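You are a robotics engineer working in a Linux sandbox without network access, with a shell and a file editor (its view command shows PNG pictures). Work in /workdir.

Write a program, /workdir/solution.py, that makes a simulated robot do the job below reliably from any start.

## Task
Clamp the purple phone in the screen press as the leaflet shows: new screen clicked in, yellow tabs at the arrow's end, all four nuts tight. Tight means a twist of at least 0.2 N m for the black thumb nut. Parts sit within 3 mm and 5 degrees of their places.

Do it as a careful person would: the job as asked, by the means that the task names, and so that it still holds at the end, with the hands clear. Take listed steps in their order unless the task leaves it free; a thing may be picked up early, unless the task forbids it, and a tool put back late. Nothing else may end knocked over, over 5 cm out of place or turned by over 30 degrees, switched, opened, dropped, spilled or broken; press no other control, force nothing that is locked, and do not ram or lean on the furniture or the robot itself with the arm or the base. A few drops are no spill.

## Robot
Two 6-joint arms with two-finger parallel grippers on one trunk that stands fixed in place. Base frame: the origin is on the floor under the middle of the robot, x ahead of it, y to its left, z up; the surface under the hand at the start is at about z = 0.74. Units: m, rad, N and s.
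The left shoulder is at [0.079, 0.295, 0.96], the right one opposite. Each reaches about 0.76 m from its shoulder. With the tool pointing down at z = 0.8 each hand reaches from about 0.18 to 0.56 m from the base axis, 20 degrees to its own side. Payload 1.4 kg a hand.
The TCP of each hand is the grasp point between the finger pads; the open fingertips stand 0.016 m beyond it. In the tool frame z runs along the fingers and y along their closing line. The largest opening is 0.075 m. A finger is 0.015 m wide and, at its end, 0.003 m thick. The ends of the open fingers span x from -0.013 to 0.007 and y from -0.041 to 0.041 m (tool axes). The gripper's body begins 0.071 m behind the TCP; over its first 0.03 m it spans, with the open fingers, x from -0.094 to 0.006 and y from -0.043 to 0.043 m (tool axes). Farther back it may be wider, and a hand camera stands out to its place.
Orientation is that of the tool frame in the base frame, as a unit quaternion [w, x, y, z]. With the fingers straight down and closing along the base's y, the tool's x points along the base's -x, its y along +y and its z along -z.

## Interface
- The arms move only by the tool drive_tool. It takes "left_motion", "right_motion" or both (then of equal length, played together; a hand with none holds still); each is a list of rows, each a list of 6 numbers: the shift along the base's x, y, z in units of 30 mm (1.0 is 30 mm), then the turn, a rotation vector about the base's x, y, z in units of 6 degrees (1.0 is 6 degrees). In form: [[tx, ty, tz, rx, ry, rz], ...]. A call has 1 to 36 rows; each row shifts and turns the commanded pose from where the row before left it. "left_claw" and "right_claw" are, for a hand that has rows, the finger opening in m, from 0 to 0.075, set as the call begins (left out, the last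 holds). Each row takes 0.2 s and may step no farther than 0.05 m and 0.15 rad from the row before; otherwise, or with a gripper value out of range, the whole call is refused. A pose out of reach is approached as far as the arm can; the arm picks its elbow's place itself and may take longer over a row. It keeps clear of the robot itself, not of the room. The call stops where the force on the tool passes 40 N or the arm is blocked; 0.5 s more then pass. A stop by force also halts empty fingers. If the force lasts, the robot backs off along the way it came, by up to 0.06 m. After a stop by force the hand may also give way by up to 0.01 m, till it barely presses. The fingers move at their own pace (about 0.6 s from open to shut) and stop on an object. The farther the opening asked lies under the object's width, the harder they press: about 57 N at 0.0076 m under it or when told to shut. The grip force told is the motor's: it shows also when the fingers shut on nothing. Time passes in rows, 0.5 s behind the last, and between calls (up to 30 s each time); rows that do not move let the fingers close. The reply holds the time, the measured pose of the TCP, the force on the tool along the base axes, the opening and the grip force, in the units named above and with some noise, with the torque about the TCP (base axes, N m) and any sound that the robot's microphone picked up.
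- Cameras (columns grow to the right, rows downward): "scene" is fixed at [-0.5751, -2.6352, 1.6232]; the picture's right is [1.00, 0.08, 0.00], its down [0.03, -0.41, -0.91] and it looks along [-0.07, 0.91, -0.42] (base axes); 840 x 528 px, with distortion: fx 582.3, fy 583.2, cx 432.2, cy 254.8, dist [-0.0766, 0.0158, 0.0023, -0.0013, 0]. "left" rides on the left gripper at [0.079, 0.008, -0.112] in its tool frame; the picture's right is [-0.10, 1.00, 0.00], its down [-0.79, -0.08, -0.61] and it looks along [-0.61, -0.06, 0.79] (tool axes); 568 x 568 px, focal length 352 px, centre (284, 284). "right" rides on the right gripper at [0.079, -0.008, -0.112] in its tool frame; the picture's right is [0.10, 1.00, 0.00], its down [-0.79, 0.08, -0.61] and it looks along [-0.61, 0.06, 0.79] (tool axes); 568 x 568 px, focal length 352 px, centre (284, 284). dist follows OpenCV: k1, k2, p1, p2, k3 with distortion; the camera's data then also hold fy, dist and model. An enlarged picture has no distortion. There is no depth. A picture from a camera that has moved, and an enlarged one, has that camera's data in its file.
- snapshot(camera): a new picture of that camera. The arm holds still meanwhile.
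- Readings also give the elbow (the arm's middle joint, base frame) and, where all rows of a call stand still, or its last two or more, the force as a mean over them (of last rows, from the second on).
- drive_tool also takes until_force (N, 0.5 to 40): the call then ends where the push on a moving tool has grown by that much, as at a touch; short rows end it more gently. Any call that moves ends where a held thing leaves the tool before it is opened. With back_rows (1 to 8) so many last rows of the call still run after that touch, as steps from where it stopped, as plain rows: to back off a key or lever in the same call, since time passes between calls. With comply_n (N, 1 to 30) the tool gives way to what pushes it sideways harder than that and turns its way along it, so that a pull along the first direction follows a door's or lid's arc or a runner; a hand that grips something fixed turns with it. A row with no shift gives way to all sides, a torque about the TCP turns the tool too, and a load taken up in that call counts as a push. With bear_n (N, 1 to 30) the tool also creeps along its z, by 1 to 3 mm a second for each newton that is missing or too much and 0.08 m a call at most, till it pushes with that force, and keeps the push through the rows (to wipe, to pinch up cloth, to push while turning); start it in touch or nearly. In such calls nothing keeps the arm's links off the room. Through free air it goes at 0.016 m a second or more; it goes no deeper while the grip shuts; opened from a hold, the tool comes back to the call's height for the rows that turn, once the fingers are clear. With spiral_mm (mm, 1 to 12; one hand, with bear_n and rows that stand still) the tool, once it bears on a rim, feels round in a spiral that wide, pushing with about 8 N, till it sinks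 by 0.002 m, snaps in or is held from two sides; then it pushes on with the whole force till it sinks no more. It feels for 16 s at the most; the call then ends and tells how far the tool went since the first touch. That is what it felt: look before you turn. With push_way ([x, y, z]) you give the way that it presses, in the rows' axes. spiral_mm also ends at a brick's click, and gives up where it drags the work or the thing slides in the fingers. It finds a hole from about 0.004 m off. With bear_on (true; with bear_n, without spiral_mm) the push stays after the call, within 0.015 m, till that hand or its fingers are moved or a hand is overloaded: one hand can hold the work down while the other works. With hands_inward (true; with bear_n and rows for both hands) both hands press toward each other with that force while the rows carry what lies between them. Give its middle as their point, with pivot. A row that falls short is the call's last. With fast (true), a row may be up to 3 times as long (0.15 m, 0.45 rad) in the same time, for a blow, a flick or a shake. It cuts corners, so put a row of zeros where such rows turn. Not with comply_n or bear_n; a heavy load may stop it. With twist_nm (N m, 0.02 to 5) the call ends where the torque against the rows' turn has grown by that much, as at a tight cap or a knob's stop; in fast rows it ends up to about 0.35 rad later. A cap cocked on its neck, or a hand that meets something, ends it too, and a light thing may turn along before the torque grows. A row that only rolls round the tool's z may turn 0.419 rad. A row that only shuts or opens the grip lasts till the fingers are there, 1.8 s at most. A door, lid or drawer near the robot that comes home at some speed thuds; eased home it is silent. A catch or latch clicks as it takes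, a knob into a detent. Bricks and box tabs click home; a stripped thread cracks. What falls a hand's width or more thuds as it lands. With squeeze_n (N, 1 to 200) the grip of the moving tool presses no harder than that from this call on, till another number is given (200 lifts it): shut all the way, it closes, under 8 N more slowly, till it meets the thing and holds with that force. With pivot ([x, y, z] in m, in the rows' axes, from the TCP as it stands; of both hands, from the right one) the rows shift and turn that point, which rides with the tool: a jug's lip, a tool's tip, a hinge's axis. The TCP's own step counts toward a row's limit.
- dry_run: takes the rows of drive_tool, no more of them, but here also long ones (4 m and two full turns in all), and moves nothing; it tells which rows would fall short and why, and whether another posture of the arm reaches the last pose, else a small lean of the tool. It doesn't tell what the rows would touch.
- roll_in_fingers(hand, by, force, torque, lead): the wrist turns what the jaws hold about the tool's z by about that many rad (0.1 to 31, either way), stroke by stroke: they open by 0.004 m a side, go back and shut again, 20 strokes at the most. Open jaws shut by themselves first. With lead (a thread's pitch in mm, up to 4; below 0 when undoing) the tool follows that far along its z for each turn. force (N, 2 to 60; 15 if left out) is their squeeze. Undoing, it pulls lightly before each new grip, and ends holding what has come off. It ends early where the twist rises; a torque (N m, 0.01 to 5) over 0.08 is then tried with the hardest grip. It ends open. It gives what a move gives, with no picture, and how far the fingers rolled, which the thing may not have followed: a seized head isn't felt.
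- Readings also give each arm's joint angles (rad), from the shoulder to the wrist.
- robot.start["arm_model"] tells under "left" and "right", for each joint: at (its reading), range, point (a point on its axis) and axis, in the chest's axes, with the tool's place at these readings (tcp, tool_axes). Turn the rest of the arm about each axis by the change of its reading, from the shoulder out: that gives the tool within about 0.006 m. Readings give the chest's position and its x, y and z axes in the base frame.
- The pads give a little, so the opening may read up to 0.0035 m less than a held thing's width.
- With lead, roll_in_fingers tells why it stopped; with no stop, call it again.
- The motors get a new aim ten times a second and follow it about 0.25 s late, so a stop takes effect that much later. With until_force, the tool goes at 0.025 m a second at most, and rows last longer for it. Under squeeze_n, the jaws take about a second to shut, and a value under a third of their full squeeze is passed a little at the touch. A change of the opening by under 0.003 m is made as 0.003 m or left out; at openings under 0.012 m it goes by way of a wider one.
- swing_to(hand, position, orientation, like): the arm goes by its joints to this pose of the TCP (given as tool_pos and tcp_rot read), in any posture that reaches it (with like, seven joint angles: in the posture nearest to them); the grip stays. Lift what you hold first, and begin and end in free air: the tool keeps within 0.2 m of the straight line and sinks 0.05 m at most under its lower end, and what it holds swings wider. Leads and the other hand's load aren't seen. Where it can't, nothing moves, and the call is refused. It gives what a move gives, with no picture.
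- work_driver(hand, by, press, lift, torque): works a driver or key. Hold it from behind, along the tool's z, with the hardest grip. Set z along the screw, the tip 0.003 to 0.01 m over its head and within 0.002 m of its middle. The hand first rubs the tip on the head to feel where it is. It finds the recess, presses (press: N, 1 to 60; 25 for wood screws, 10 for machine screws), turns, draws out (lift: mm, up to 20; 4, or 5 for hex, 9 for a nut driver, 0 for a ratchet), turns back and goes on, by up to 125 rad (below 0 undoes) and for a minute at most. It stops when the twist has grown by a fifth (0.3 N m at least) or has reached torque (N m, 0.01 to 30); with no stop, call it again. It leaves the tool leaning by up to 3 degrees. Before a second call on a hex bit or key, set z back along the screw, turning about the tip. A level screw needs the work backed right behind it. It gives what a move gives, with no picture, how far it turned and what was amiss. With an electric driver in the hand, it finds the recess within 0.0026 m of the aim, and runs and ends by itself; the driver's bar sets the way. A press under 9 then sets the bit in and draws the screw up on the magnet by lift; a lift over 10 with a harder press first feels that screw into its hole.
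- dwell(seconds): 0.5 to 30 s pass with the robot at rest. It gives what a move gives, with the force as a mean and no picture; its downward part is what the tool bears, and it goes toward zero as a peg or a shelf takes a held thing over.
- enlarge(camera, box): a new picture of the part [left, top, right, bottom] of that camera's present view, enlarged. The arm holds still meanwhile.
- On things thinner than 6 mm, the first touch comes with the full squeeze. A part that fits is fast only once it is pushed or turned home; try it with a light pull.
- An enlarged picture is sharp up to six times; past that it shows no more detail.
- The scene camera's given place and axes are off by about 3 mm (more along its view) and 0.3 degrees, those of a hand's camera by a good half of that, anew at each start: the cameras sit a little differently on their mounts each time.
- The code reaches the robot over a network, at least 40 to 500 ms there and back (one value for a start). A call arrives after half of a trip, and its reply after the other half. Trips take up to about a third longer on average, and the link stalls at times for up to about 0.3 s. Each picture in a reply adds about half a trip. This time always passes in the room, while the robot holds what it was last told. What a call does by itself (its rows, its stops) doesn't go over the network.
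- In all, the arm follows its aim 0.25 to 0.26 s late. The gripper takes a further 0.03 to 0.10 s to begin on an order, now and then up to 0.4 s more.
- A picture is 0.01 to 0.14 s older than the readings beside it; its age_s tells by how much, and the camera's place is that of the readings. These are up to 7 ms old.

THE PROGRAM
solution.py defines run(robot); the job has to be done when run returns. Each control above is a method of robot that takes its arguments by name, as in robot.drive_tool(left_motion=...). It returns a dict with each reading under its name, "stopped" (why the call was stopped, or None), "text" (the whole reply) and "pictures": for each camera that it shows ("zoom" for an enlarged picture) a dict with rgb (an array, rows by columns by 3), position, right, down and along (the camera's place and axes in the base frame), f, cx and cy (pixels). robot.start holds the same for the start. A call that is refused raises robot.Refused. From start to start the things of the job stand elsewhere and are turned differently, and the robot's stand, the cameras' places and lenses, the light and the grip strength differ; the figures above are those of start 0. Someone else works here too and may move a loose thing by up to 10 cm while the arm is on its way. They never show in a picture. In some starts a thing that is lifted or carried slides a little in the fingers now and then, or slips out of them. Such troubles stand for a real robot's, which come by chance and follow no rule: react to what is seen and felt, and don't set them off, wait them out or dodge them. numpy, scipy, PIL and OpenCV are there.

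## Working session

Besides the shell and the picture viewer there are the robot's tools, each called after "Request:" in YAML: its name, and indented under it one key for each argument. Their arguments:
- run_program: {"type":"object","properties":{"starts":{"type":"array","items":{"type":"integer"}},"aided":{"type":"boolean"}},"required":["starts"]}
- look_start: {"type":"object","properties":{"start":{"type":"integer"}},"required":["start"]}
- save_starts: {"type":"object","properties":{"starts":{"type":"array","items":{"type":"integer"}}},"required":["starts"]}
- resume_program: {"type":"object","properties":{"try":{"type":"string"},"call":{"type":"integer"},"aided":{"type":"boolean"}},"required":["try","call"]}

Start 0 reads:
time_s: 0.0
left_tool_pos: [0.3274, 0.2203, 0.9608]
left_tcp_rot: [-0.003, 0.003, 1.0, 0.003]
left_force: [-0.6, -0.1, 0.0]
left_ft_torque: [0.02, 0.0, 0.0]
left_grip_width: 0.0751
left_finger_force: 0.1
left_joint angles: [0.253, 0.195, 0.0, 1.688, 1.265, 1.576, 0.248]
left_elbow: [0.129, 0.282, 1.2189]
right_tool_pos: [0.3175, -0.108, 0.9608]
right_tcp_rot: [0.003, -0.002, 1.0, 0.0]
right_force: [-0.2, 0.2, 0.0]
right_ft_torque: [0.04, -0.01, -0.01]
right_grip_width: 0.0751
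right_finger_force: 0.0
right_joint angles: [0.569, 0.325, 0.0, 1.522, 1.29, 1.574, 0.565]
right_elbow: [0.1481, -0.244, 1.2101]
chest position: [0.0, 0.0001, 0.9601]
chest axes: [[1.0, -0.0002, 0.0], [0.0002, 1.0, 0.0], [0.0, 0.0, 1.0]]
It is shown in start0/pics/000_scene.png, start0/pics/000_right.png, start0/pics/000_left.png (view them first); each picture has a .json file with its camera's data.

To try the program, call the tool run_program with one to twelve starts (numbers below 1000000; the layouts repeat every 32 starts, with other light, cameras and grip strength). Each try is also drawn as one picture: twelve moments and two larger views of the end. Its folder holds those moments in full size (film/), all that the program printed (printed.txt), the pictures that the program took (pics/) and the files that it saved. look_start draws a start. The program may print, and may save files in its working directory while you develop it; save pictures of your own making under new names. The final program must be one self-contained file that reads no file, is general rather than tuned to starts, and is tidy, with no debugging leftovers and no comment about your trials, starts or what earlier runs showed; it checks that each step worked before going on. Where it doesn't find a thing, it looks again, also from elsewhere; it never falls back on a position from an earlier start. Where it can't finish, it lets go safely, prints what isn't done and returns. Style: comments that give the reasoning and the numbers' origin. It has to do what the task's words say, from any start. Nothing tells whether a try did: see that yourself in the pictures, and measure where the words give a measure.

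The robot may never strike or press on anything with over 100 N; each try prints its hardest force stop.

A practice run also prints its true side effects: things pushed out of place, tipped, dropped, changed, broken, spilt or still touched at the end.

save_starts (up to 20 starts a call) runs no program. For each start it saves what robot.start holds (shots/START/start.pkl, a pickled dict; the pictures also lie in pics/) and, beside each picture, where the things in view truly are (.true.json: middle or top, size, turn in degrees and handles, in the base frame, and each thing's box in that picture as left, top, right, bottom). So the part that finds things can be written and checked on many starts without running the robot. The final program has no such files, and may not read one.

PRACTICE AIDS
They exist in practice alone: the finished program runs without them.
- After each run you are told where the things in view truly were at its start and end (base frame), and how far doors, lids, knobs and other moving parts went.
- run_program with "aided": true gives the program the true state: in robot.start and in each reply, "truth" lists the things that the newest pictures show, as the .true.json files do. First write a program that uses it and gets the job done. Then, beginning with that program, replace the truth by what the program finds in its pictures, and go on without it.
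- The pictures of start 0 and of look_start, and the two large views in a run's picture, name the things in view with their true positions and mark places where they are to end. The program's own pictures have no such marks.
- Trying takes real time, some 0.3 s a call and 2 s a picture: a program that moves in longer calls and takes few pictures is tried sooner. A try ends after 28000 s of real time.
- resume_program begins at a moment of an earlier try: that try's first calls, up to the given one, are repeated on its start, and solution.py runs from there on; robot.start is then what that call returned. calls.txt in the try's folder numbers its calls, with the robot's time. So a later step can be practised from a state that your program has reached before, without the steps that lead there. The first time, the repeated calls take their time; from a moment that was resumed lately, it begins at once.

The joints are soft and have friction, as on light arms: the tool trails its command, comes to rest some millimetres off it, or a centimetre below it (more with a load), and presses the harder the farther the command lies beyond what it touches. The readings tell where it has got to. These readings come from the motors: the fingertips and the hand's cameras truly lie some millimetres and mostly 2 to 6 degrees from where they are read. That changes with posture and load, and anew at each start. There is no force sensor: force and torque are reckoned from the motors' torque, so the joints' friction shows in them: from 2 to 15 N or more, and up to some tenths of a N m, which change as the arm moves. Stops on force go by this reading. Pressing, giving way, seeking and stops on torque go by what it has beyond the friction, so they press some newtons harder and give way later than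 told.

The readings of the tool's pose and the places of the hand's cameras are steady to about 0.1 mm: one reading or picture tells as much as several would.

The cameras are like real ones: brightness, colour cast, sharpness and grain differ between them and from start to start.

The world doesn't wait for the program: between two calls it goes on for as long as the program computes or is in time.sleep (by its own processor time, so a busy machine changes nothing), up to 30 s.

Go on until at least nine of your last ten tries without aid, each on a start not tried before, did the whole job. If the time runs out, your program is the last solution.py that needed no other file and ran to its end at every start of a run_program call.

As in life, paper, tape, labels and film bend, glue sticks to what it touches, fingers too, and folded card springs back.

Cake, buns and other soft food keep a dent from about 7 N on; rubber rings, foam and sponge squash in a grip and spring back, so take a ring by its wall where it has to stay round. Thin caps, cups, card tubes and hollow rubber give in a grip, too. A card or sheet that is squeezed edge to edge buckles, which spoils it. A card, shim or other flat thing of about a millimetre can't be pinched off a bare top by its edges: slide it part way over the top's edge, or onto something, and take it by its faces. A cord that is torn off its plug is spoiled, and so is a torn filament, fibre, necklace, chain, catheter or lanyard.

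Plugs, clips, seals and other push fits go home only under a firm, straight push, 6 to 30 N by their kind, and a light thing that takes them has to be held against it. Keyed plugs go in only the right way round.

```bash
cd /workdir; ls -laR . | head -50; cat start0/pics/*.json; nproc; python3 -V
```

```text
.:
total 16
drwxr-xr-x  4 agent agent 4096 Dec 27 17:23 .
drwxr-xr-x 22 root  root  4096 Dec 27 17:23 ..
drwxr-xr-x  2 agent agent 4096 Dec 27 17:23 pics
drwxr-xr-x  3 agent agent 4096 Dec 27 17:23 start0

./pics:
total 8
drwxr-xr-x 2 agent agent 4096 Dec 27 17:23 .
drwxr-xr-x 4 agent agent 4096 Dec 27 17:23 ..

./start0:
total 12
drwxr-xr-x 3 agent agent 4096 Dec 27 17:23 .
drwxr-xr-x 4 agent agent 4096 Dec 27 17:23 ..
drwxr-xr-x 2 agent agent 4096 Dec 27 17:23 pics

./start0/pics:
total 1468
drwxr-xr-x 2 agent agent   4096 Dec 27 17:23 .
drwxr-xr-x 3 agent agent   4096 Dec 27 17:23 ..
-rw-r--r-- 1 agent agent    197 Jan  1  1970 000_left.json
-rw-r--r-- 1 agent agent 400275 Jan  1  1970 000_left.png
-rw-r--r-- 1 agent agent    199 Jan  1  1970 000_right.json
-rw-r--r-- 1 agent agent 514221 Jan  1  1970 000_right.png
-rw-r--r-- 1 agent agent    278 Jan  1  1970 000_scene.json
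-rw-r--r-- 1 agent agent 564472 Jan  1  1970 000_scene.png
{"position": [0.2493, 0.2276, 1.0737], "right": [0.1034, 0.9946, 0.0065], "down": [0.7896, -0.086, 0.6077], "along": [0.605, -0.0578, -0.7941], "f": 352.2, "cx": 284.0, "cy": 284.0, "age_s": 0.037}{"position": [0.2374, -0.1158, 1.0724], "right": [-0.1009, 0.9949, -0.0005], "down": [0.7826, 0.0797, 0.6174], "along": [0.6143, 0.062, -0.7866], "f": 352.2, "cx": 284.0, "cy": 284.0, "age_s": 0.034}{"position": [-0.5751, -2.6352, 1.6232], "right": [0.9969, 0.0791, 0.0], "down": [0.0329, -0.4149, -0.9093], "along": [-0.0719, 0.9064, -0.4162], "f": 582.3, "cx": 432.2, "cy": 254.8, "fy": 583.2, "dist": [-0.0766, 0.0158, 0.0023, -0.0013, 0], "model": "radial", "age_s": 0.042}2
Python 3.13.15
```

View /workdir/start0/pics/000_scene.png

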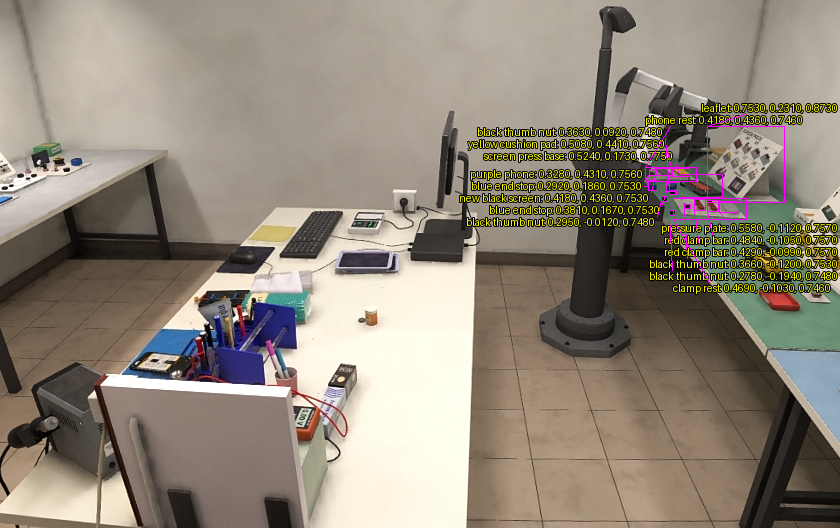

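View /workdir/start0/pics/000_right.png

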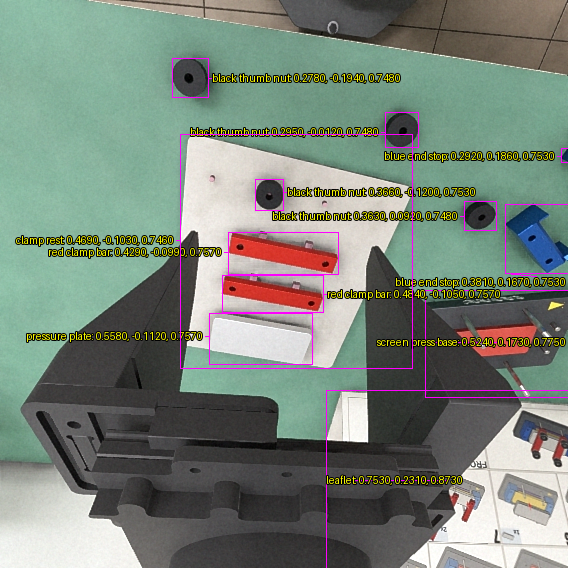

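View /workdir/start0/pics/000_left.png

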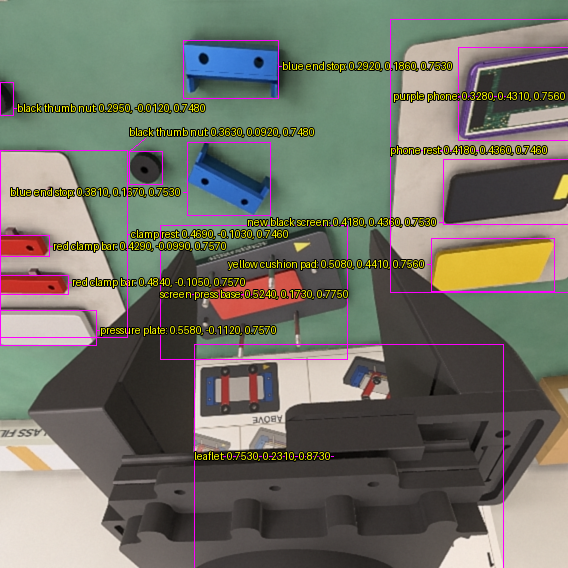

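Request:
save_starts:
  starts: [0,1,2,3,4,5,6,7,8,9,10,11,12,13,14,15]

```text
shots/0: start.pkl, pics/000_scene.true.json, pics/000_right.true.json, pics/000_left.true.json
shots/1: start.pkl, pics/000_scene.true.json, pics/000_right.true.json, pics/000_left.true.json
shots/2: start.pkl, pics/000_scene.true.json, pics/000_right.true.json, pics/000_left.true.json
shots/3: start.pkl, pics/000_scene.true.json, pics/000_right.true.json, pics/000_left.true.json
shots/4: start.pkl, pics/000_scene.true.json, pics/000_right.true.json, pics/000_left.true.json
shots/5: start.pkl, pics/000_scene.true.json, pics/000_right.true.json, pics/000_left.true.json
shots/6: start.pkl, pics/000_scene.true.json, pics/000_right.true.json, pics/000_left.true.json
shots/7: start.pkl, pics/000_scene.true.json, pics/000_right.true.json, pics/000_left.true.json
shots/8: start.pkl, pics/000_scene.true.json, pics/000_right.true.json, pics/000_left.true.json
shots/9: start.pkl, pics/000_scene.true.json, pics/000_right.true.json, pics/000_left.true.json
shots/10: start.pkl, pics/000_scene.true.json, pics/000_right.true.json, pics/000_left.true.json
shots/11: start.pkl, pics/000_scene.true.json, pics/000_right.true.json, pics/000_left.true.json
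shots/12: start.pkl, pics/000_scene.true.json, pics/000_right.true.json, pics/000_left.true.json
shots/13: start.pkl, pics/000_scene.true.json, pics/000_right.true.json, pics/000_left.true.json
shots/14: start.pkl, pics/000_scene.true.json, pics/000_right.true.json, pics/000_left.true.json
shots/15: start.pkl, pics/000_scene.true.json, pics/000_right.true.json, pics/000_left.true.json
```

```bash
cd /workdir; ls -R shots/0; python3 -c "
import json
d=json.load(open('shots/0/pics/000_scene.true.json'))
for t in (d if isinstance(d,list) else d.items()): print(t)
import pickle
s=pickle.load(open('shots/0/start.pkl','rb'))
for k,v in s.items():
    if k=='pictures':
        for c,p in v.items(): print(c,{a:(b if a!='rgb' else b.shape) for a,b in p.items()})
    else: print(k,v)
"
```

```text
shots/0:
pics
start.pkl

shots/0/pics:
000_left.json
000_left.png
000_left.true.json
000_right.json
000_right.png
000_right.true.json
000_scene.json
000_scene.png
000_scene.true.json
('time_s', 0.0)
('things', [{'name': 'screen press base', 'centre': [0.524, 0.173, 0.775], 'size': [0.2, 0.12, 0.07], 'yaw': -76.0, 'tilt': 0, 'foot_top_z': [0.74, 0.81], 'box': [679, 174, 722, 197]}, {'name': 'purple phone', 'centre': [0.328, 0.431, 0.756], 'size': [0.124, 0.058, 0.008], 'yaw': -87.0, 'tilt': 0, 'foot_top_z': [0.752, 0.76], 'box': [649, 169, 656, 175]}, {'name': 'yellow cushion pad', 'centre': [0.508, 0.441, 0.756], 'size': [0.122, 0.056, 0.008], 'yaw': -87.0, 'tilt': 0, 'foot_top_z': [0.752, 0.76], 'box': [671, 168, 689, 176]}, {'name': 'pressure plate', 'centre': [0.558, -0.112, 0.757], 'size': [0.123, 0.057, 0.01], 'yaw': -96.0, 'tilt': 0, 'foot_top_z': [0.752, 0.762], 'box': [719, 201, 739, 212]}, {'name': 'blue end stop', 'centre': [0.381, 0.167, 0.753], 'size': [0.031, 0.068, 0.026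], 'yaw': -36.0, 'tilt': 0, 'foot_top_z': [0.74, 0.766], 'box': [666, 182, 677, 191]}, {'name': 'red clamp bar', 'centre': [0.484, -0.105, 0.757], 'size': [0.114, 0.02, 0.01], 'yaw': -96.0, 'tilt': 0, 'foot_top_z': [0.752, 0.762], 'box': [707, 200, 718, 211]}, {'name': 'blue end stop', 'centre': [0.292, 0.186, 0.753], 'size': [0.031, 0.068, 0.026], 'yaw': 172.0, 'tilt': 0, 'foot_top_z': [0.74, 0.766], 'box': [648, 180, 657, 190]}, {'name': 'red clamp bar', 'centre': [0.429, -0.099, 0.757], 'size': [0.114, 0.02, 0.01], 'yaw': -96.0, 'tilt': 0, 'foot_top_z': [0.752, 0.762], 'box': [694, 199, 705, 210]}, {'name': 'new black screen', 'centre': [0.418, 0.436, 0.753], 'size': [0.12, 0.054, 0.003], 'yaw': -87.0, 'tilt': 0, 'foot_top_z': [0.752, 0.755], 'box': [655, 168, 672, 175]}, {'name': 'black thumb nut', 'centre': [0.363, 0.092, 0.748], 'size': [0.026, 0.026, 0.017], 'yaw': 56.0, 'tilt': 0, 'foot_top_z': [0.74, 0.757], 'box': [669, 190, 676, 194]}, {'name': 'black thumb nut', 'centre': [0.295, -0.012, 0.748], 'size': [0.026, 0.026, 0.017], 'yaw': -76.0, 'tilt': 0, 'foot_top_z': [0.74, 0.757], 'box': [661, 196, 667, 201]}, {'name': 'black thumb nut', 'centre': [0.366, -0.12, 0.753], 'size': [0.026, 0.026, 0.017], 'yaw': -96.0, 'tilt': 0, 'foot_top_z': [0.745, 0.762], 'box': [684, 204, 690, 208]}, {'name': 'black thumb nut', 'centre': [0.278, -0.194, 0.748], 'size': [0.026, 0.026, 0.017], 'yaw': 166.0, 'tilt': 0, 'foot_top_z': [0.74, 0.757], 'box': [669, 210, 675, 215]}, {'name': 'clamp rest', 'centre': [0.469, -0.103, 0.746], 'size': [0.22, 0.27, 0.012], 'yaw': -96.0, 'tilt': 0, 'foot_top_z': [0.74, 0.752], 'box': [673, 198, 746, 219]}, {'name': 'phone rest', 'centre': [0.418, 0.436, 0.746], 'size': [0.22, 0.27, 0.012], 'yaw': -87.0, 'tilt': 0, 'foot_top_z': [0.74, 0.752],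 'box': [645, 167, 696, 181]}, {'name': 'leaflet', 'centre': [0.753, 0.231, 0.873], 'size': [0.42, 0.193, 0.265], 'yaw': -89.0, 'tilt': 0, 'foot_top_z': [0.74, 1.005], 'box': [707, 126, 784, 202]}])
stopped None
text time_s: 0.0
left_tool_pos: [0.3274, 0.2203, 0.9608]
left_tcp_rot: [-0.003, 0.003, 1.0, 0.003]
left_force: [-0.6, -0.1, 0.0]
left_ft_torque: [0.02, 0.0, 0.0]
left_grip_width: 0.0751
left_finger_force: 0.1
left_joint angles: [0.253, 0.195, 0.0, 1.688, 1.265, 1.576, 0.248]
left_elbow: [0.129, 0.282, 1.2189]
right_tool_pos: [0.3175, -0.108, 0.9608]
right_tcp_rot: [0.003, -0.002, 1.0, 0.0]
right_force: [-0.2, 0.2, 0.0]
right_ft_torque: [0.04, -0.01, -0.01]
right_grip_width: 0.0751
right_finger_force: 0.0
right_joint angles: [0.569, 0.325, 0.0, 1.522, 1.29, 1.574, 0.565]
right_elbow: [0.1481, -0.244, 1.2101]
chest position: [0.0, 0.0001, 0.9601]
chest axes: [[1.0, -0.0002, 0.0], [0.0002, 1.0, 0.0], [0.0, 0.0, 1.0]]
time_s 0.0
left_tool_pos [0.3274, 0.2203, 0.9608]
left_tcp_rot [-0.003, 0.003, 1.0, 0.003]
left_force [-0.6, -0.1, 0.0]
left_ft_torque [0.02, 0.0, 0.0]
left_grip_width 0.0751
left_finger_force 0.1
left_joint angles [0.253, 0.195, 0.0, 1.688, 1.265, 1.576, 0.248]
left_elbow [0.129, 0.282, 1.2189]
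right_tool_pos [0.3175, -0.108, 0.9608]
right_tcp_rot [0.003, -0.002, 1.0, 0.0]
right_force [-0.2, 0.2, 0.0]
right_ft_torque [0.04, -0.01, -0.01]
right_grip_width 0.0751
right_finger_force 0.0
right_joint angles [0.569, 0.325, 0.0, 1.522, 1.29, 1.574, 0.565]
right_elbow [0.1481, -0.244, 1.2101]
chest position [0.0, 0.0001, 0.9601]
chest axes [[1.0, -0.0002, 0.0], [0.0002, 1.0, 0.0], [0.0, 0.0, 1.0]]
scene {'position': array([-0.5751, -2.6352,  1.6232]), 'right': array([0.9969, 0.0791, 0.    ]), 'down': array([ 0.0329, -0.4149, -0.9093]), 'along': array([-0.0719,  0.9064, -0.4162]), 'f': 582.3, 'cx': 432.2, 'cy': 254.8, 'fy': 583.2, 'dist': array([-0.0766,  0.0158,  0.0023, -0.0013,  0.    ]), 'model': 'radial', 'age_s': 0.042, 'rgb': (528, 840, 3)}
right {'position': array([ 0.2374, -0.1158,  1.0724]), 'right': array([-1.009e-01,  9.949e-01, -5.000e-04]), 'down': array([0.7826, 0.0797, 0.6174]), 'along': array([ 0.6143,  0.062 , -0.7866]), 'f': 352.2, 'cx': 284.0, 'cy': 284.0, 'age_s': 0.034, 'rgb': (568, 568, 3)}
left {'position': array([0.2493, 0.2276, 1.0737]), 'right': array([0.1034, 0.9946, 0.0065]), 'down': array([ 0.7896, -0.086 ,  0.6077]), 'along': array([ 0.605 , -0.0578, -0.7941]), 'f': 352.2, 'cx': 284.0, 'cy': 284.0, 'age_s': 0.037, 'rgb': (568, 568, 3)}
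arm_model {'left': {'at': [0.25342, 0.19548, 0.0, 1.68721, 1.26536, 1.57568, 0.24819], 'range': [[-2.58309, 3.01942], [-1.53589, 2.05949], [0.0, 0.0], [0.03491, 3.05433], [-1.53589, 1.53589], [0.03491, 3.10669], [-2.05949, 2.05949]], 'point': [[0.06, 0.3, -0.0409], [0.0794, 0.295, 0.0], [0.0794, 0.295, 0.0], [0.129, 0.2821, 0.259], [0.3726, 0.219, 0.2409], [0.4104, 0.2093, 0.1666], [0.3719, 0.2194, 0.1316]], 'axis': [[0.0, 0.0, -1.0], [0.2507, 0.9681, 0.0], [0.0, 0.0, 0.0], [0.2507, 0.9681, 0.0], [0.2507, 0.9681, 0.0], [0.968, -0.2507, -0.0064], [0.0049, -0.0064, 1.0]], 'slides': [False, False, False, False, False, False, False], 'tcp': [0.3273, 0.2204, 0.0008], 'tool_axes': [[-1.0, 0.0052, 0.0049], [0.0052, 1.0, 0.0064], [-0.0049, 0.0064, -1.0]]}, 'right': {'at': [0.56968, 0.32411, 0.0, 1.52245, 1.28945, 1.57464, 0.56584], 'range': [[-2.58309, 3.01942], [-1.53589, 2.05949], [0.0, 0.0], [0.03491, 3.05433], [-1.53589, 1.53589], [0.03491, 3.10669], [-2.05949, 2.05949]], 'point': [[0.06, -0.3, -0.0409], [0.0768, -0.2892, 0.0], [0.0768, -0.2892, 0.0], [0.1476, -0.2438, 0.2502], [0.3599, -0.1079, 0.2412], [0.3935, -0.0864, 0.1674], [0.3605, -0.1077, 0.1319]], 'axis': [[0.0, 0.0, 1.0], [-0.5393, 0.8421, 0.0], [0.0, 0.0, 0.0], [-0.5393, 0.8421, 0.0], [-0.5393, 0.8421, 0.0], [-0.8421, -0.5393, -0.0054], [0.0065, -0.0003, -1.0]], 'slides': [False, False, False, False, False, False, False], 'tcp': [0.3174, -0.1079, 0.0006], 'tool_axes': [[-1.0, -0.0038, -0.0065], [-0.0038, 1.0, -0.0003], [0.0065, -0.0003, -1.0]]}}
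```

Request:
save_starts:
  starts: [16,17,18,19,20,21,22,23,24,25,26,27,28,29,30,31]

```text
shots/16: start.pkl, pics/000_scene.true.json, pics/000_right.true.json, pics/000_left.true.json
shots/17: start.pkl, pics/000_scene.true.json, pics/000_right.true.json, pics/000_left.true.json
shots/18: start.pkl, pics/000_scene.true.json, pics/000_right.true.json, pics/000_left.true.json
shots/19: start.pkl, pics/000_scene.true.json, pics/000_right.true.json, pics/000_left.true.json
shots/20: start.pkl, pics/000_scene.true.json, pics/000_right.true.json, pics/000_left.true.json
shots/21: start.pkl, pics/000_scene.true.json, pics/000_right.true.json, pics/000_left.true.json
shots/22: start.pkl, pics/000_scene.true.json, pics/000_right.true.json, pics/000_left.true.json
shots/23: start.pkl, pics/000_scene.true.json, pics/000_right.true.json, pics/000_left.true.json
shots/24: start.pkl, pics/000_scene.true.json, pics/000_right.true.json, pics/000_left.true.json
shots/25: start.pkl, pics/000_scene.true.json, pics/000_right.true.json, pics/000_left.true.json
shots/26: start.pkl, pics/000_scene.true.json, pics/000_right.true.json, pics/000_left.true.json
shots/27: start.pkl, pics/000_scene.true.json, pics/000_right.true.json, pics/000_left.true.json
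shots/28: start.pkl, pics/000_scene.true.json, pics/000_right.true.json, pics/000_left.true.json
shots/29: start.pkl, pics/000_scene.true.json, pics/000_right.true.json, pics/000_left.true.json
shots/30: start.pkl, pics/000_scene.true.json, pics/000_right.true.json, pics/000_left.true.json
shots/31: start.pkl, pics/000_scene.true.json, pics/000_right.true.json, pics/000_left.true.json
```

```bash
cd /workdir; mkdir -p dev; cat > dev/layouts.py <<'E'
import json,pickle,numpy as np,cv2
tiles=[]
for s in range(32):
    things={}
    for c in ['scene','left','right']:
        for t in json.load(open(f'shots/{s}/pics/000_{c}.true.json'))['things']:
            things[(t['name'],tuple(t['centre']))]=t
    st=pickle.load(open(f'shots/{s}/start.pkl','rb'))
    W=260
    im=np.full((int(W*0.72),W+60,3),255,np.uint8)
    S=W/1.05
    def px(x,y): return (int(160-y*S), int((0.85-x)*S))
    col={'screen press base':(60,60,60),'purple phone':(160,0,120),'yellow cushion pad':(0,200,230),'pressure plate':(170,170,170),'blue end stop':(230,90,0),'red clamp bar':(0,0,230),'new black screen':(0,0,0),'black thumb nut':(0,100,0),'clamp rest':(200,200,120),'phone rest':(200,200,120),'leaflet':(0,160,0)}
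    for t in things.values():
        a=np.radians(t['yaw']);u=np.array([np.cos(a),np.sin(a)]);v=np.array([-u[1],u[0]]);c=np.array(t['centre'][:2])
        P=[px(*(c+i*u*t['size'][0]/2+j*v*t['size'][1]/2)) for i,j in[(1,1),(1,-1),(-1,-1),(-1,1)]]
        cv2.polylines(im,[np.array(P)],True,col.get(t['name'],(255,0,255)),1)
        if t['name'] in('screen press base','purple phone','new black screen','yellow cushion pad'): cv2.line(im,px(*c),px(*(c+u*t['size'][0]/2)),col[t['name']],1)
    for h in('left','right'):
        cv2.circle(im,px(*st[h+'_tool_pos'][:2]),2,(255,0,255),-1)
    cv2.putText(im,f'{s} n={len(things)}',(2,12),0,0.45,(0,0,0))
    cv2.rectangle(im,(0,0),(im.shape[1]-1,im.shape[0]-1),(0,0,0))
    tiles.append(im)
    b=[t for t in things.values() if t['name']=='screen press base']
    print(s,len(things),b[0]['centre'] if b else None,b[0]['yaw'] if b else None,b[0]['size'], [ (t['name'][:6],t['centre'][:2],t['yaw']) for t in things.values() if t['name'] in('phone rest','clamp rest')], st['left_tool_pos'],st['right_tool_pos'])
cv2.imwrite('dev/layouts.png',np.vstack([np.hstack(tiles[i:i+4]) for i in range(0,32,4)]))
E
python3 dev/layouts.py
```

```text
0 16 [0.524, 0.173, 0.775] -76.0 [0.2, 0.12, 0.07] [('clamp ', [0.469, -0.103], -96.0), ('phone ', [0.418, 0.436], -87.0)] [0.3274, 0.2203, 0.9608] [0.3175, -0.108, 0.9608]
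1 16 [0.581, 0.248, 0.775] 103.0 [0.2, 0.12, 0.07] [('phone ', [0.491, 0.5], -96.0)] [0.3631, 0.2757, 0.9617] [0.2922, -0.4095, 0.9588]
2 15 [0.49, 0.186, 0.775] 114.0 [0.2, 0.12, 0.07] [('clamp ', [0.451, -0.107], -104.0), ('phone ', [0.476, 0.474], -89.0)] [0.3377, 0.2059, 0.9616] [0.3132, -0.1167, 0.9619]
3 16 [0.486, 0.173, 0.775] -78.0 [0.2, 0.12, 0.07] [] [0.2849, 0.1756, 0.9991] [0.2796, -0.4336, 0.9591]
4 14 [0.495, 0.116, 0.775] -91.0 [0.2, 0.12, 0.07] [('clamp ', [0.454, -0.166], -98.0), ('phone ', [0.416, 0.422], -82.0)] [0.3099, 0.1252, 1.0028] [0.3602, -0.2162, 0.9854]
5 16 [0.499, 0.199, 0.775] -161.0 [0.2, 0.12, 0.07] [] [0.2873, 0.1716, 1.0177] [0.284, -0.4235, 0.9589]
6 16 [0.452, 0.194, 0.775] 89.0 [0.2, 0.12, 0.07] [('clamp ', [0.451, -0.092], -99.0), ('phone ', [0.439, 0.487], -109.0)] [0.342, 0.1972, 0.9618] [0.3115, -0.1201, 0.962]
7 15 [0.563, 0.097, 0.775] -77.0 [0.2, 0.12, 0.07] [('clamp ', [0.503, -0.18], -90.0), ('phone ', [0.489, 0.38], -69.0)] [0.279, 0.4326, 0.9587] [0.3543, -0.1744, 0.9608]
8 16 [0.412, 0.246, 0.775] -167.0 [0.2, 0.12, 0.07] [('clamp ', [0.419, 0.006], -89.0), ('phone ', [0.406, 0.515], -84.0)] [0.3002, 0.2562, 0.9617] [0.299, -0.399, 0.96]
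9 15 [0.417, 0.177, 0.775] -94.0 [0.2, 0.12, 0.07] [('phone ', [0.39, 0.482], -90.0), ('clamp ', [0.404, -0.084], -94.0)] [0.2625, 0.4598, 0.9614] [0.3047, -0.136, 1.0156]
10 15 [0.445, 0.276, 0.775] -23.0 [0.2, 0.12, 0.07] [('clamp ', [0.415, 0.03], -92.0)] [0.3076, 0.2477, 1.0289] [0.2739, -0.0098, 0.9616]
11 16 [0.533, 0.212, 0.775] 88.0 [0.2, 0.12, 0.07] [('phone ', [0.43, 0.458], -82.0)] [0.3118, 0.244, 0.9831] [0.2852, -0.4214, 0.9597]
12 15 [0.496, 0.136, 0.775] -62.0 [0.2, 0.12, 0.07] [('clamp ', [0.473, -0.157], -89.0), ('phone ', [0.431, 0.426], -78.0)] [0.3149, 0.116, 0.9608] [0.3128, -0.1157, 0.9611]
13 15 [0.555, 0.175, 0.775] -110.0 [0.2, 0.12, 0.07] [('phone ', [0.475, 0.484], -89.0), ('clamp ', [0.507, -0.124], -92.0)] [0.3119, 0.5401, 0.9602] [0.3036, -0.1395, 1.0182]
14 15 [0.469, 0.28, 0.775] 169.0 [0.2, 0.12, 0.07] [('clamp ', [0.465, 0.064], -88.0), ('phone ', [0.422, 0.553], -93.0)] [0.3469, 0.3625, 0.9616] [0.2731, -0.0086, 0.962]
15 16 [0.46, 0.249, 0.775] -66.0 [0.2, 0.12, 0.07] [('clamp ', [0.401, -0.028], -92.0), ('phone ', [0.398, 0.508], -91.0)] [0.3378, 0.2048, 0.9618] [0.3222, -0.0886, 0.9619]
16 16 [0.517, 0.073, 0.775] -110.0 [0.2, 0.12, 0.07] [('clamp ', [0.475, -0.196], -89.0), ('phone ', [0.462, 0.351], -84.0)] [0.2663, 0.0566, 0.9869] [0.2289, -0.4945, 1.0129]
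17 16 [0.508, 0.186, 0.775] 82.0 [0.2, 0.12, 0.07] [('clamp ', [0.465, -0.058], -94.0)] [0.3516, 0.1826, 0.9617] [0.2799, -0.4337, 0.9841]
18 15 [0.468, 0.029, 0.775] 14.0 [0.2, 0.12, 0.07] [('phone ', [0.44, 0.386], -69.0), ('clamp ', [0.453, -0.18], -90.0)] [0.2862, 0.419, 0.9967] [0.286, -0.172, 1.0166]
19 16 [0.549, 0.299, 0.775] -96.0 [0.2, 0.12, 0.07] [] [0.3187, 0.2356, 1.0231] [0.3004, -0.3919, 0.96]
20 15 [0.453, 0.15, 0.775] 102.0 [0.2, 0.12, 0.07] [('clamp ', [0.402, -0.152], -98.0), ('phone ', [0.381, 0.391], -90.0)] [0.2995, 0.1462, 1.0131] [0.3177, -0.1035, 0.9616]
21 16 [0.556, 0.233, 0.775] 107.0 [0.2, 0.12, 0.07] [('clamp ', [0.558, -0.047], -88.0)] [0.3316, 0.2133, 0.9958] [0.2829, -0.4268, 0.96]
22 16 [0.537, 0.238, 0.775] 87.0 [0.2, 0.12, 0.07] [('clamp ', [0.471, -0.046], -86.0)] [0.3211, 0.2317, 0.9614] [0.3003, -0.3901, 0.9582]
23 15 [0.544, 0.088, 0.775] -8.0 [0.2, 0.12, 0.07] [('clamp ', [0.507, -0.23], -95.0), ('phone ', [0.496, 0.358], -70.0)] [0.2792, 0.4347, 1.0091] [0.3507, -0.1823, 0.962]
24 16 [0.511, 0.168, 0.775] -56.0 [0.2, 0.12, 0.07] [('clamp ', [0.453, -0.08], -90.0), ('phone ', [0.412, 0.472], -102.0)] [0.349, 0.1843, 0.9621] [0.3186, -0.1014, 0.9621]
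25 15 [0.563, 0.297, 0.775] 78.0 [0.2, 0.12, 0.07] [('clamp ', [0.512, 0.026], -88.0), ('phone ', [0.499, 0.563], -89.0)] [0.2185, 0.5022, 1.0192] [0.2704, -0.0464, 0.9617]
26 15 [0.555, 0.104, 0.775] -98.0 [0.2, 0.12, 0.07] [('clamp ', [0.553, -0.13], -90.0), ('phone ', [0.541, 0.41], -80.0)] [0.3061, 0.1327, 0.9606] [0.3508, -0.1812, 0.9608]
27 16 [0.518, 0.204, 0.775] -87.0 [0.2, 0.12, 0.07] [('clamp ', [0.467, -0.072], -90.0), ('phone ', [0.457, 0.473], -86.0)] [0.3544, 0.1746, 0.9609] [0.3107, -0.1256, 0.9967]
28 15 [0.571, 0.141, 0.775] -88.0 [0.2, 0.12, 0.07] [('clamp ', [0.481, -0.159], -82.0), ('phone ', [0.481, 0.418], -92.0)] [0.3017, 0.1452, 1.0143] [0.3033, -0.1393, 0.9609]
29 15 [0.563, 0.185, 0.775] -3.0 [0.2, 0.12, 0.07] [('clamp ', [0.572, -0.019], -94.0), ('phone ', [0.55, 0.534], -97.0)] [0.2362, 0.4905, 0.9621] [0.2684, -0.0574, 0.9615]
30 15 [0.6, 0.057, 0.775] -4.0 [0.2, 0.12, 0.07] [('clamp ', [0.568, -0.202], -95.0), ('phone ', [0.555, 0.354], -83.0)] [0.2779, 0.4355, 0.9598] [0.3502, -0.1838, 0.9616]
31 16 [0.504, 0.241, 0.775] -94.0 [0.2, 0.12, 0.07] [('clamp ', [0.453, -0.03], -90.0), ('phone ', [0.457, 0.529], -94.0)] [0.3361, 0.252, 0.9595] [0.3187, -0.0991, 0.9613]
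```

View /workdir/dev/layouts.png

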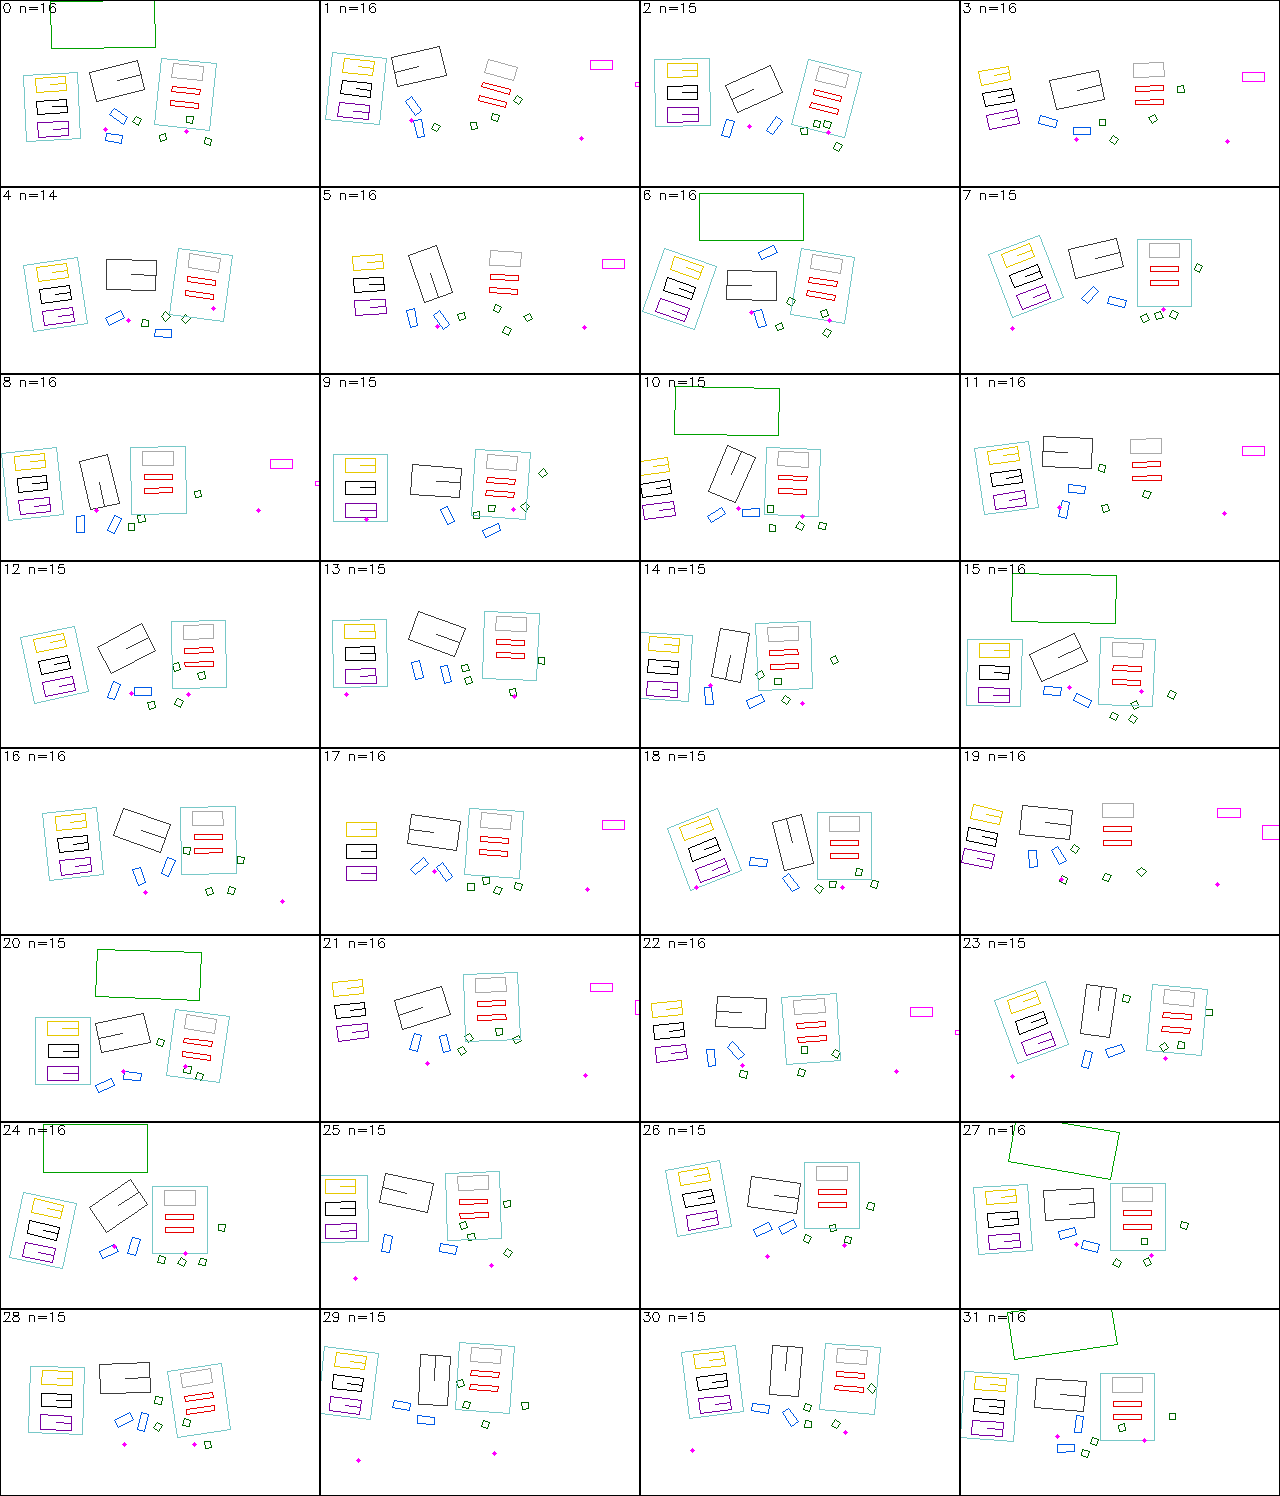

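```bash
cd /workdir; cat > dev/base0.py <<'E'
import numpy as np, cv2, pickle
from scipy.spatial.transform import Rotation as Rot
def qR(q): return Rot.from_quat([q[1],q[2],q[3],q[0]]).as_matrix()
def Rq(R):
    q=Rot.from_matrix(R).as_quat(); return [q[3],q[0],q[1],q[2]]
DOWN=np.diag([-1.,1,-1])
def ori(yaw=0,pitch=0):
    return Rot.from_euler('z',yaw,degrees=True).as_matrix()@Rot.from_euler('y',-pitch,degrees=True).as_matrix()@DOWN
class A:
    def __init__(s,robot,h):
        s.r=robot;s.h=h;s.last=robot.start
        s.p=np.array(robot.start[h+'_tool_pos']);s.R=qR(robot.start[h+'_tcp_rot'])
    def go(s,p,R=None,claw=None,step=0.04,**k):
        R=s.R if R is None else R
        d=np.array(p)-s.p; w=Rot.from_matrix(R@s.R.T).as_rotvec()
        n=int(max(1,np.ceil(np.linalg.norm(d)/step),np.ceil(np.linalg.norm(w)/0.14)))
        rows=[list(d/n/0.03)+list(np.degrees(w)/n/6)]*n
        a={s.h+'_motion':rows}
        if claw is not None:a[s.h+'_claw']=claw
        r=s.r.drive_tool(**a,**k); s.last=r
        s.p=np.array(p,float);s.R=R
        print(s.h,'cmd',np.round(p,4),'got',r[s.h+'_tool_pos'],'rot err',np.round(np.degrees(Rot.from_matrix(qR(r[s.h+'_tcp_rot'])@R.T).as_rotvec()),2),r[s.h+'_force'],r['stopped'],list(r.get('pictures',{})))
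        return r
E
cat dev/base0.py > solution.py; cat >> solution.py <<'E'
def run(robot):
    L=A(robot,'left')
    r=L.go([0.50,0.23,1.03],ori(0,45))
    print(r['text'])
    r=robot.snapshot(camera='left')
    print(r['text'])
    r=L.go([0.50,0.23,1.08],ori(0,50))
    r=robot.snapshot(camera='left')
    for b in ([0,0,284,284],[284,0,568,284],[142,0,426,284]):
        r=robot.enlarge(camera='left',box=b)
        print(r['text'], r['pictures']['zoom']['rgb'].shape)
E
```

```text
(no output)
```

Request:
run_program:
  starts: [0]

```text
start 0: the program ran to its end; ended at 5 s after 7 calls; force stops 0; side effects: none; picture: runs/003_start0/film.png
truly, at the start (base frame, m): screen press base middle [0.524, 0.173, 0.775], turned -76.0 degrees; purple phone middle [0.328, 0.431, 0.756], turned -87.0 degrees; yellow cushion pad middle [0.508, 0.441, 0.756], turned -87.0 degrees; pressure plate middle [0.558, -0.112, 0.757], turned -96.0 degrees; blue end stop middle [0.381, 0.167, 0.753], turned -36.0 degrees; red clamp bar middle [0.484, -0.105, 0.757], turned -96.0 degrees; blue end stop middle [0.292, 0.186, 0.753], turned 172.0 degrees; red clamp bar middle [0.429, -0.099, 0.757], turned -96.0 degrees; new black screen middle [0.418, 0.436, 0.753], turned -87.0 degrees; black thumb nut middle [0.363, 0.092, 0.748], turned 56.0 degrees; black thumb nut middle [0.295, -0.012, 0.748], turned -76.0 degrees; black thumb nut middle [0.366, -0.12, 0.753], turned -96.0 degrees; black thumb nut middle [0.278, -0.194, 0.748], turned 166.0 degrees; clamp rest middle [0.469, -0.103, 0.746], turned -96.0 degrees; phone rest middle [0.418, 0.436, 0.746], turned -87.0 degrees; leaflet middle [0.753, 0.231, 0.873], turned -89.0 degrees
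truly, at the end (base frame, m): screen press base middle [0.524, 0.173, 0.775], turned -76.0 degrees; purple phone middle [0.328, 0.431, 0.756], turned -87.0 degrees; yellow cushion pad middle [0.508, 0.441, 0.756], turned -87.0 degrees; pressure plate middle [0.558, -0.112, 0.757], turned -96.0 degrees; blue end stop middle [0.381, 0.167, 0.753], turned -36.0 degrees; red clamp bar middle [0.484, -0.105, 0.757], turned -96.0 degrees; blue end stop middle [0.292, 0.186, 0.753], turned 172.0 degrees; red clamp bar middle [0.429, -0.099, 0.757], turned -96.0 degrees; new black screen middle [0.418, 0.436, 0.753], turned -87.0 degrees; black thumb nut middle [0.363, 0.092, 0.748], turned 56.0 degrees; black thumb nut middle [0.295, -0.012, 0.748], turned -76.0 degrees; black thumb nut middle [0.366, -0.12, 0.753], turned -96.0 degrees; black thumb nut middle [0.278, -0.194, 0.748], turned 166.0 degrees; clamp rest middle [0.469, -0.103, 0.746], turned -96.0 degrees; leaflet middle [0.753, 0.231, 0.873], turned -89.0 degrees; phone rest middle [0.418, 0.436, 0.746], turned -87.0 degrees
left cmd [0.5  0.23 1.03] got [0.4988, 0.2295, 1.03] rot err [-0.36  0.44 -0.03] [-2.8, 0.5, 0.4] None []
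time_s: 1.9
left_tool_pos: [0.4988, 0.2295, 1.03]
left_tcp_rot: [0.379, -0.001, 0.925, -0.003]
left_force: [-2.8, 0.5, 0.4]
left_ft_torque: [-0.03, 0.08, 0.04]
left_grip_width: 0.0751
left_finger_force: 0.0
left_joint angles: [0.194, 0.14, 0.0, 1.627, 0.606, 1.702, 0.143]
left_elbow: [0.1161, 0.289, 1.2211]
right_tool_pos: [0.3176, -0.1079, 0.9609]
right_tcp_rot: [0.003, -0.002, 1.0, 0.0]
right_force: [0.9, 0.5, 0.3]
right_ft_torque: [-0.01, -0.03, -0.04]
right_grip_width: 0.0751
right_finger_force: 0.0
right_joint angles: [0.569, 0.325, 0.0, 1.522, 1.29, 1.574, 0.565]
right_elbow: [0.1481, -0.244, 1.2101]
left joints allow a turn about the tool's z of: [2.269, -1.92]
chest position: [0.0, 0.0001, 0.9601]
chest axes: [[1.0, 0.0, 0.0], [0.0, 1.0, 0.0], [0.0, 0.0, 1.0]]
taken
left cmd [0.5  0.23 1.08] got [0.501, 0.2288, 1.0781] rot err [-0.72 -0.21 -0.08] [0.2, 1.0, -2.3] None []
2.00 times; it has an f, cx and cy of its own (568, 568, 3)
2.00 times; it has an f, cx and cy of its own (568, 568, 3)
2.00 times; it has an f, cx and cy of its own (568, 568, 3)
```

```bash
cd /workdir; ls runs/003_start0 runs/003_start0/pics runs/003_start0/film; cat runs/003_start0/calls.txt | cut -c1-200; python3 -c "
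import cv2,glob,numpy as np
f=sorted(glob.glob('runs/003_start0/pics/*.png'));print(f)
"
```

```text
runs/003_start0:
calls.txt
film
film.png
pics
printed.txt
solution.py

runs/003_start0/film:
00_0s.png
01_0s.png
02_0s.png
03_0s.png
04_0s.png
05_0s.png
06_5s.png
07_5s.png
08_5s.png
09_5s.png
10_5s.png
11_5s.png

runs/003_start0/pics:
000_left.json
000_left.png
000_right.json
000_right.png
000_scene.json
000_scene.png
002_left.json
002_left.png
004_left.json
004_left.png
005_zoom.json
005_zoom.png
006_zoom.json
006_zoom.png
007_zoom.json
007_zoom.png
1 1.9 s drive_tool
2 2.1 s snapshot
3 3.3 s drive_tool
4 3.5 s snapshot
5 3.8 s enlarge
6 4.1 s enlarge
7 4.4 s enlarge
['runs/003_start0/pics/000_left.png', 'runs/003_start0/pics/000_right.png', 'runs/003_start0/pics/000_scene.png', 'runs/003_start0/pics/002_left.png', 'runs/003_start0/pics/004_left.png', 'runs/003_start0/pics/005_zoom.png', 'runs/003_start0/pics/006_zoom.png', 'runs/003_start0/pics/007_zoom.png']
```

```bash
cd /workdir; python3 -c "
import cv2,numpy as np
p='runs/003_start0/pics/'
a=[cv2.imread(p+n)[::-1,::-1] for n in ['004_left.png','007_zoom.png']]
cv2.imwrite('dev/v.png',np.hstack(a))
"
```

```text
(no output)
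```

View /workdir/dev/v.png

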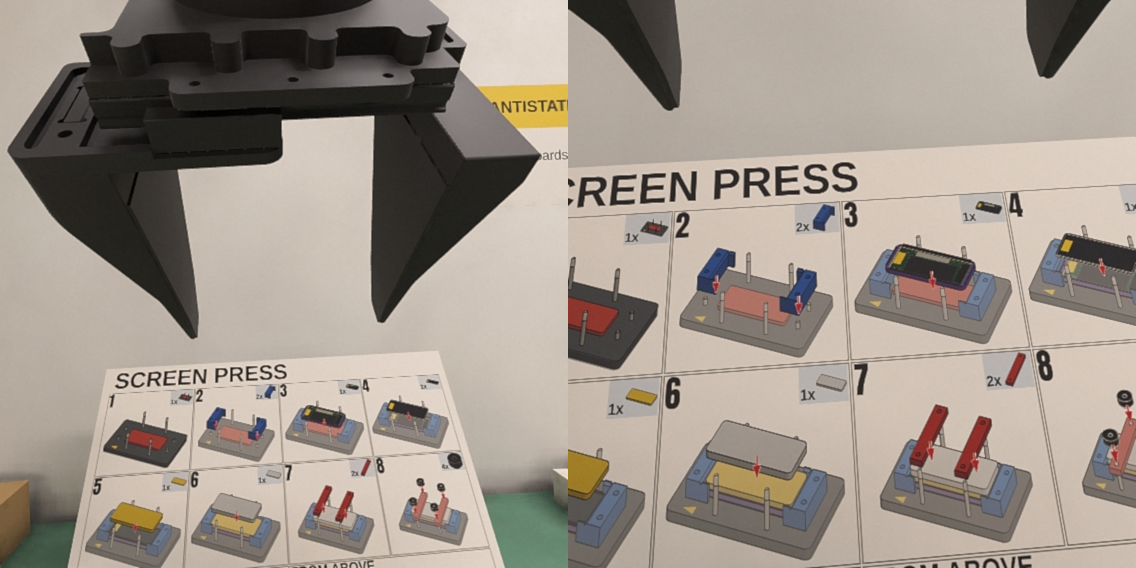

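```bash
cd /workdir; cat dev/base0.py > solution.py; cat >> solution.py <<'E'
def proj(pic,P):
    d=np.array(P)-pic['position']
    z=d@pic['along']; return pic['cx']+pic['f']*(d@pic['right'])/z, pic['cy']+pic['f']*(d@pic['down'])/z
def zoom(robot,h,pic,P,half):
    u,v=proj(pic,P); u=int(np.clip(u,half,568-half)); v=int(np.clip(v,half,568-half))
    return robot.enlarge(camera=h,box=[u-half,v-half,u+half,v+half])
def run(robot):
    L=A(robot,'left')
    r=L.go([0.53,0.23,1.03],ori(0,32))
    r=robot.snapshot(camera='left')
    for b in ([60,0,344,284],[260,0,544,284]):
        r=robot.enlarge(camera='left',box=b)
    r=L.go([0.50,0.173,0.90],ori(0,0))
    r=L.go([0.52,0.173,0.86],ori(0,-10))
    pic=robot.snapshot(camera='left')['pictures']['left']
    zoom(robot,'left',pic,[0.524,0.173,0.76],150)
    r=L.go([0.37,0.173,0.84],ori(0,-10))
    pic=robot.snapshot(camera='left')['pictures']['left']
    zoom(robot,'left',pic,[0.381,0.167,0.753],80)
    zoom(robot,'left',pic,[0.292,0.186,0.753],100)
    zoom(robot,'left',pic,[0.363,0.092,0.753],50)
    r=L.go([0.42,0.436,0.87],ori(0,-10))
    pic=robot.snapshot(camera='left')['pictures']['left']
    zoom(robot,'left',pic,[0.328,0.431,0.753],140)
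    zoom(robot,'left',pic,[0.418,0.436,0.753],120)
    R=A(robot,'right')
    r=R.go([0.49,-0.1,0.87],ori(0,-10))
    pic=robot.snapshot(camera='right')['pictures']['right']
    zoom(robot,'right',pic,[0.45,-0.1,0.753],120)
    r=R.go([0.40,-0.1,0.82],ori(0,20))
    pic=robot.snapshot(camera='right')['pictures']['right']
    r=L.go([0.33,0.436,0.82],ori(0,30))
    pic=robot.snapshot(camera='left')['pictures']['left']
E
```

```text
(no output)
```

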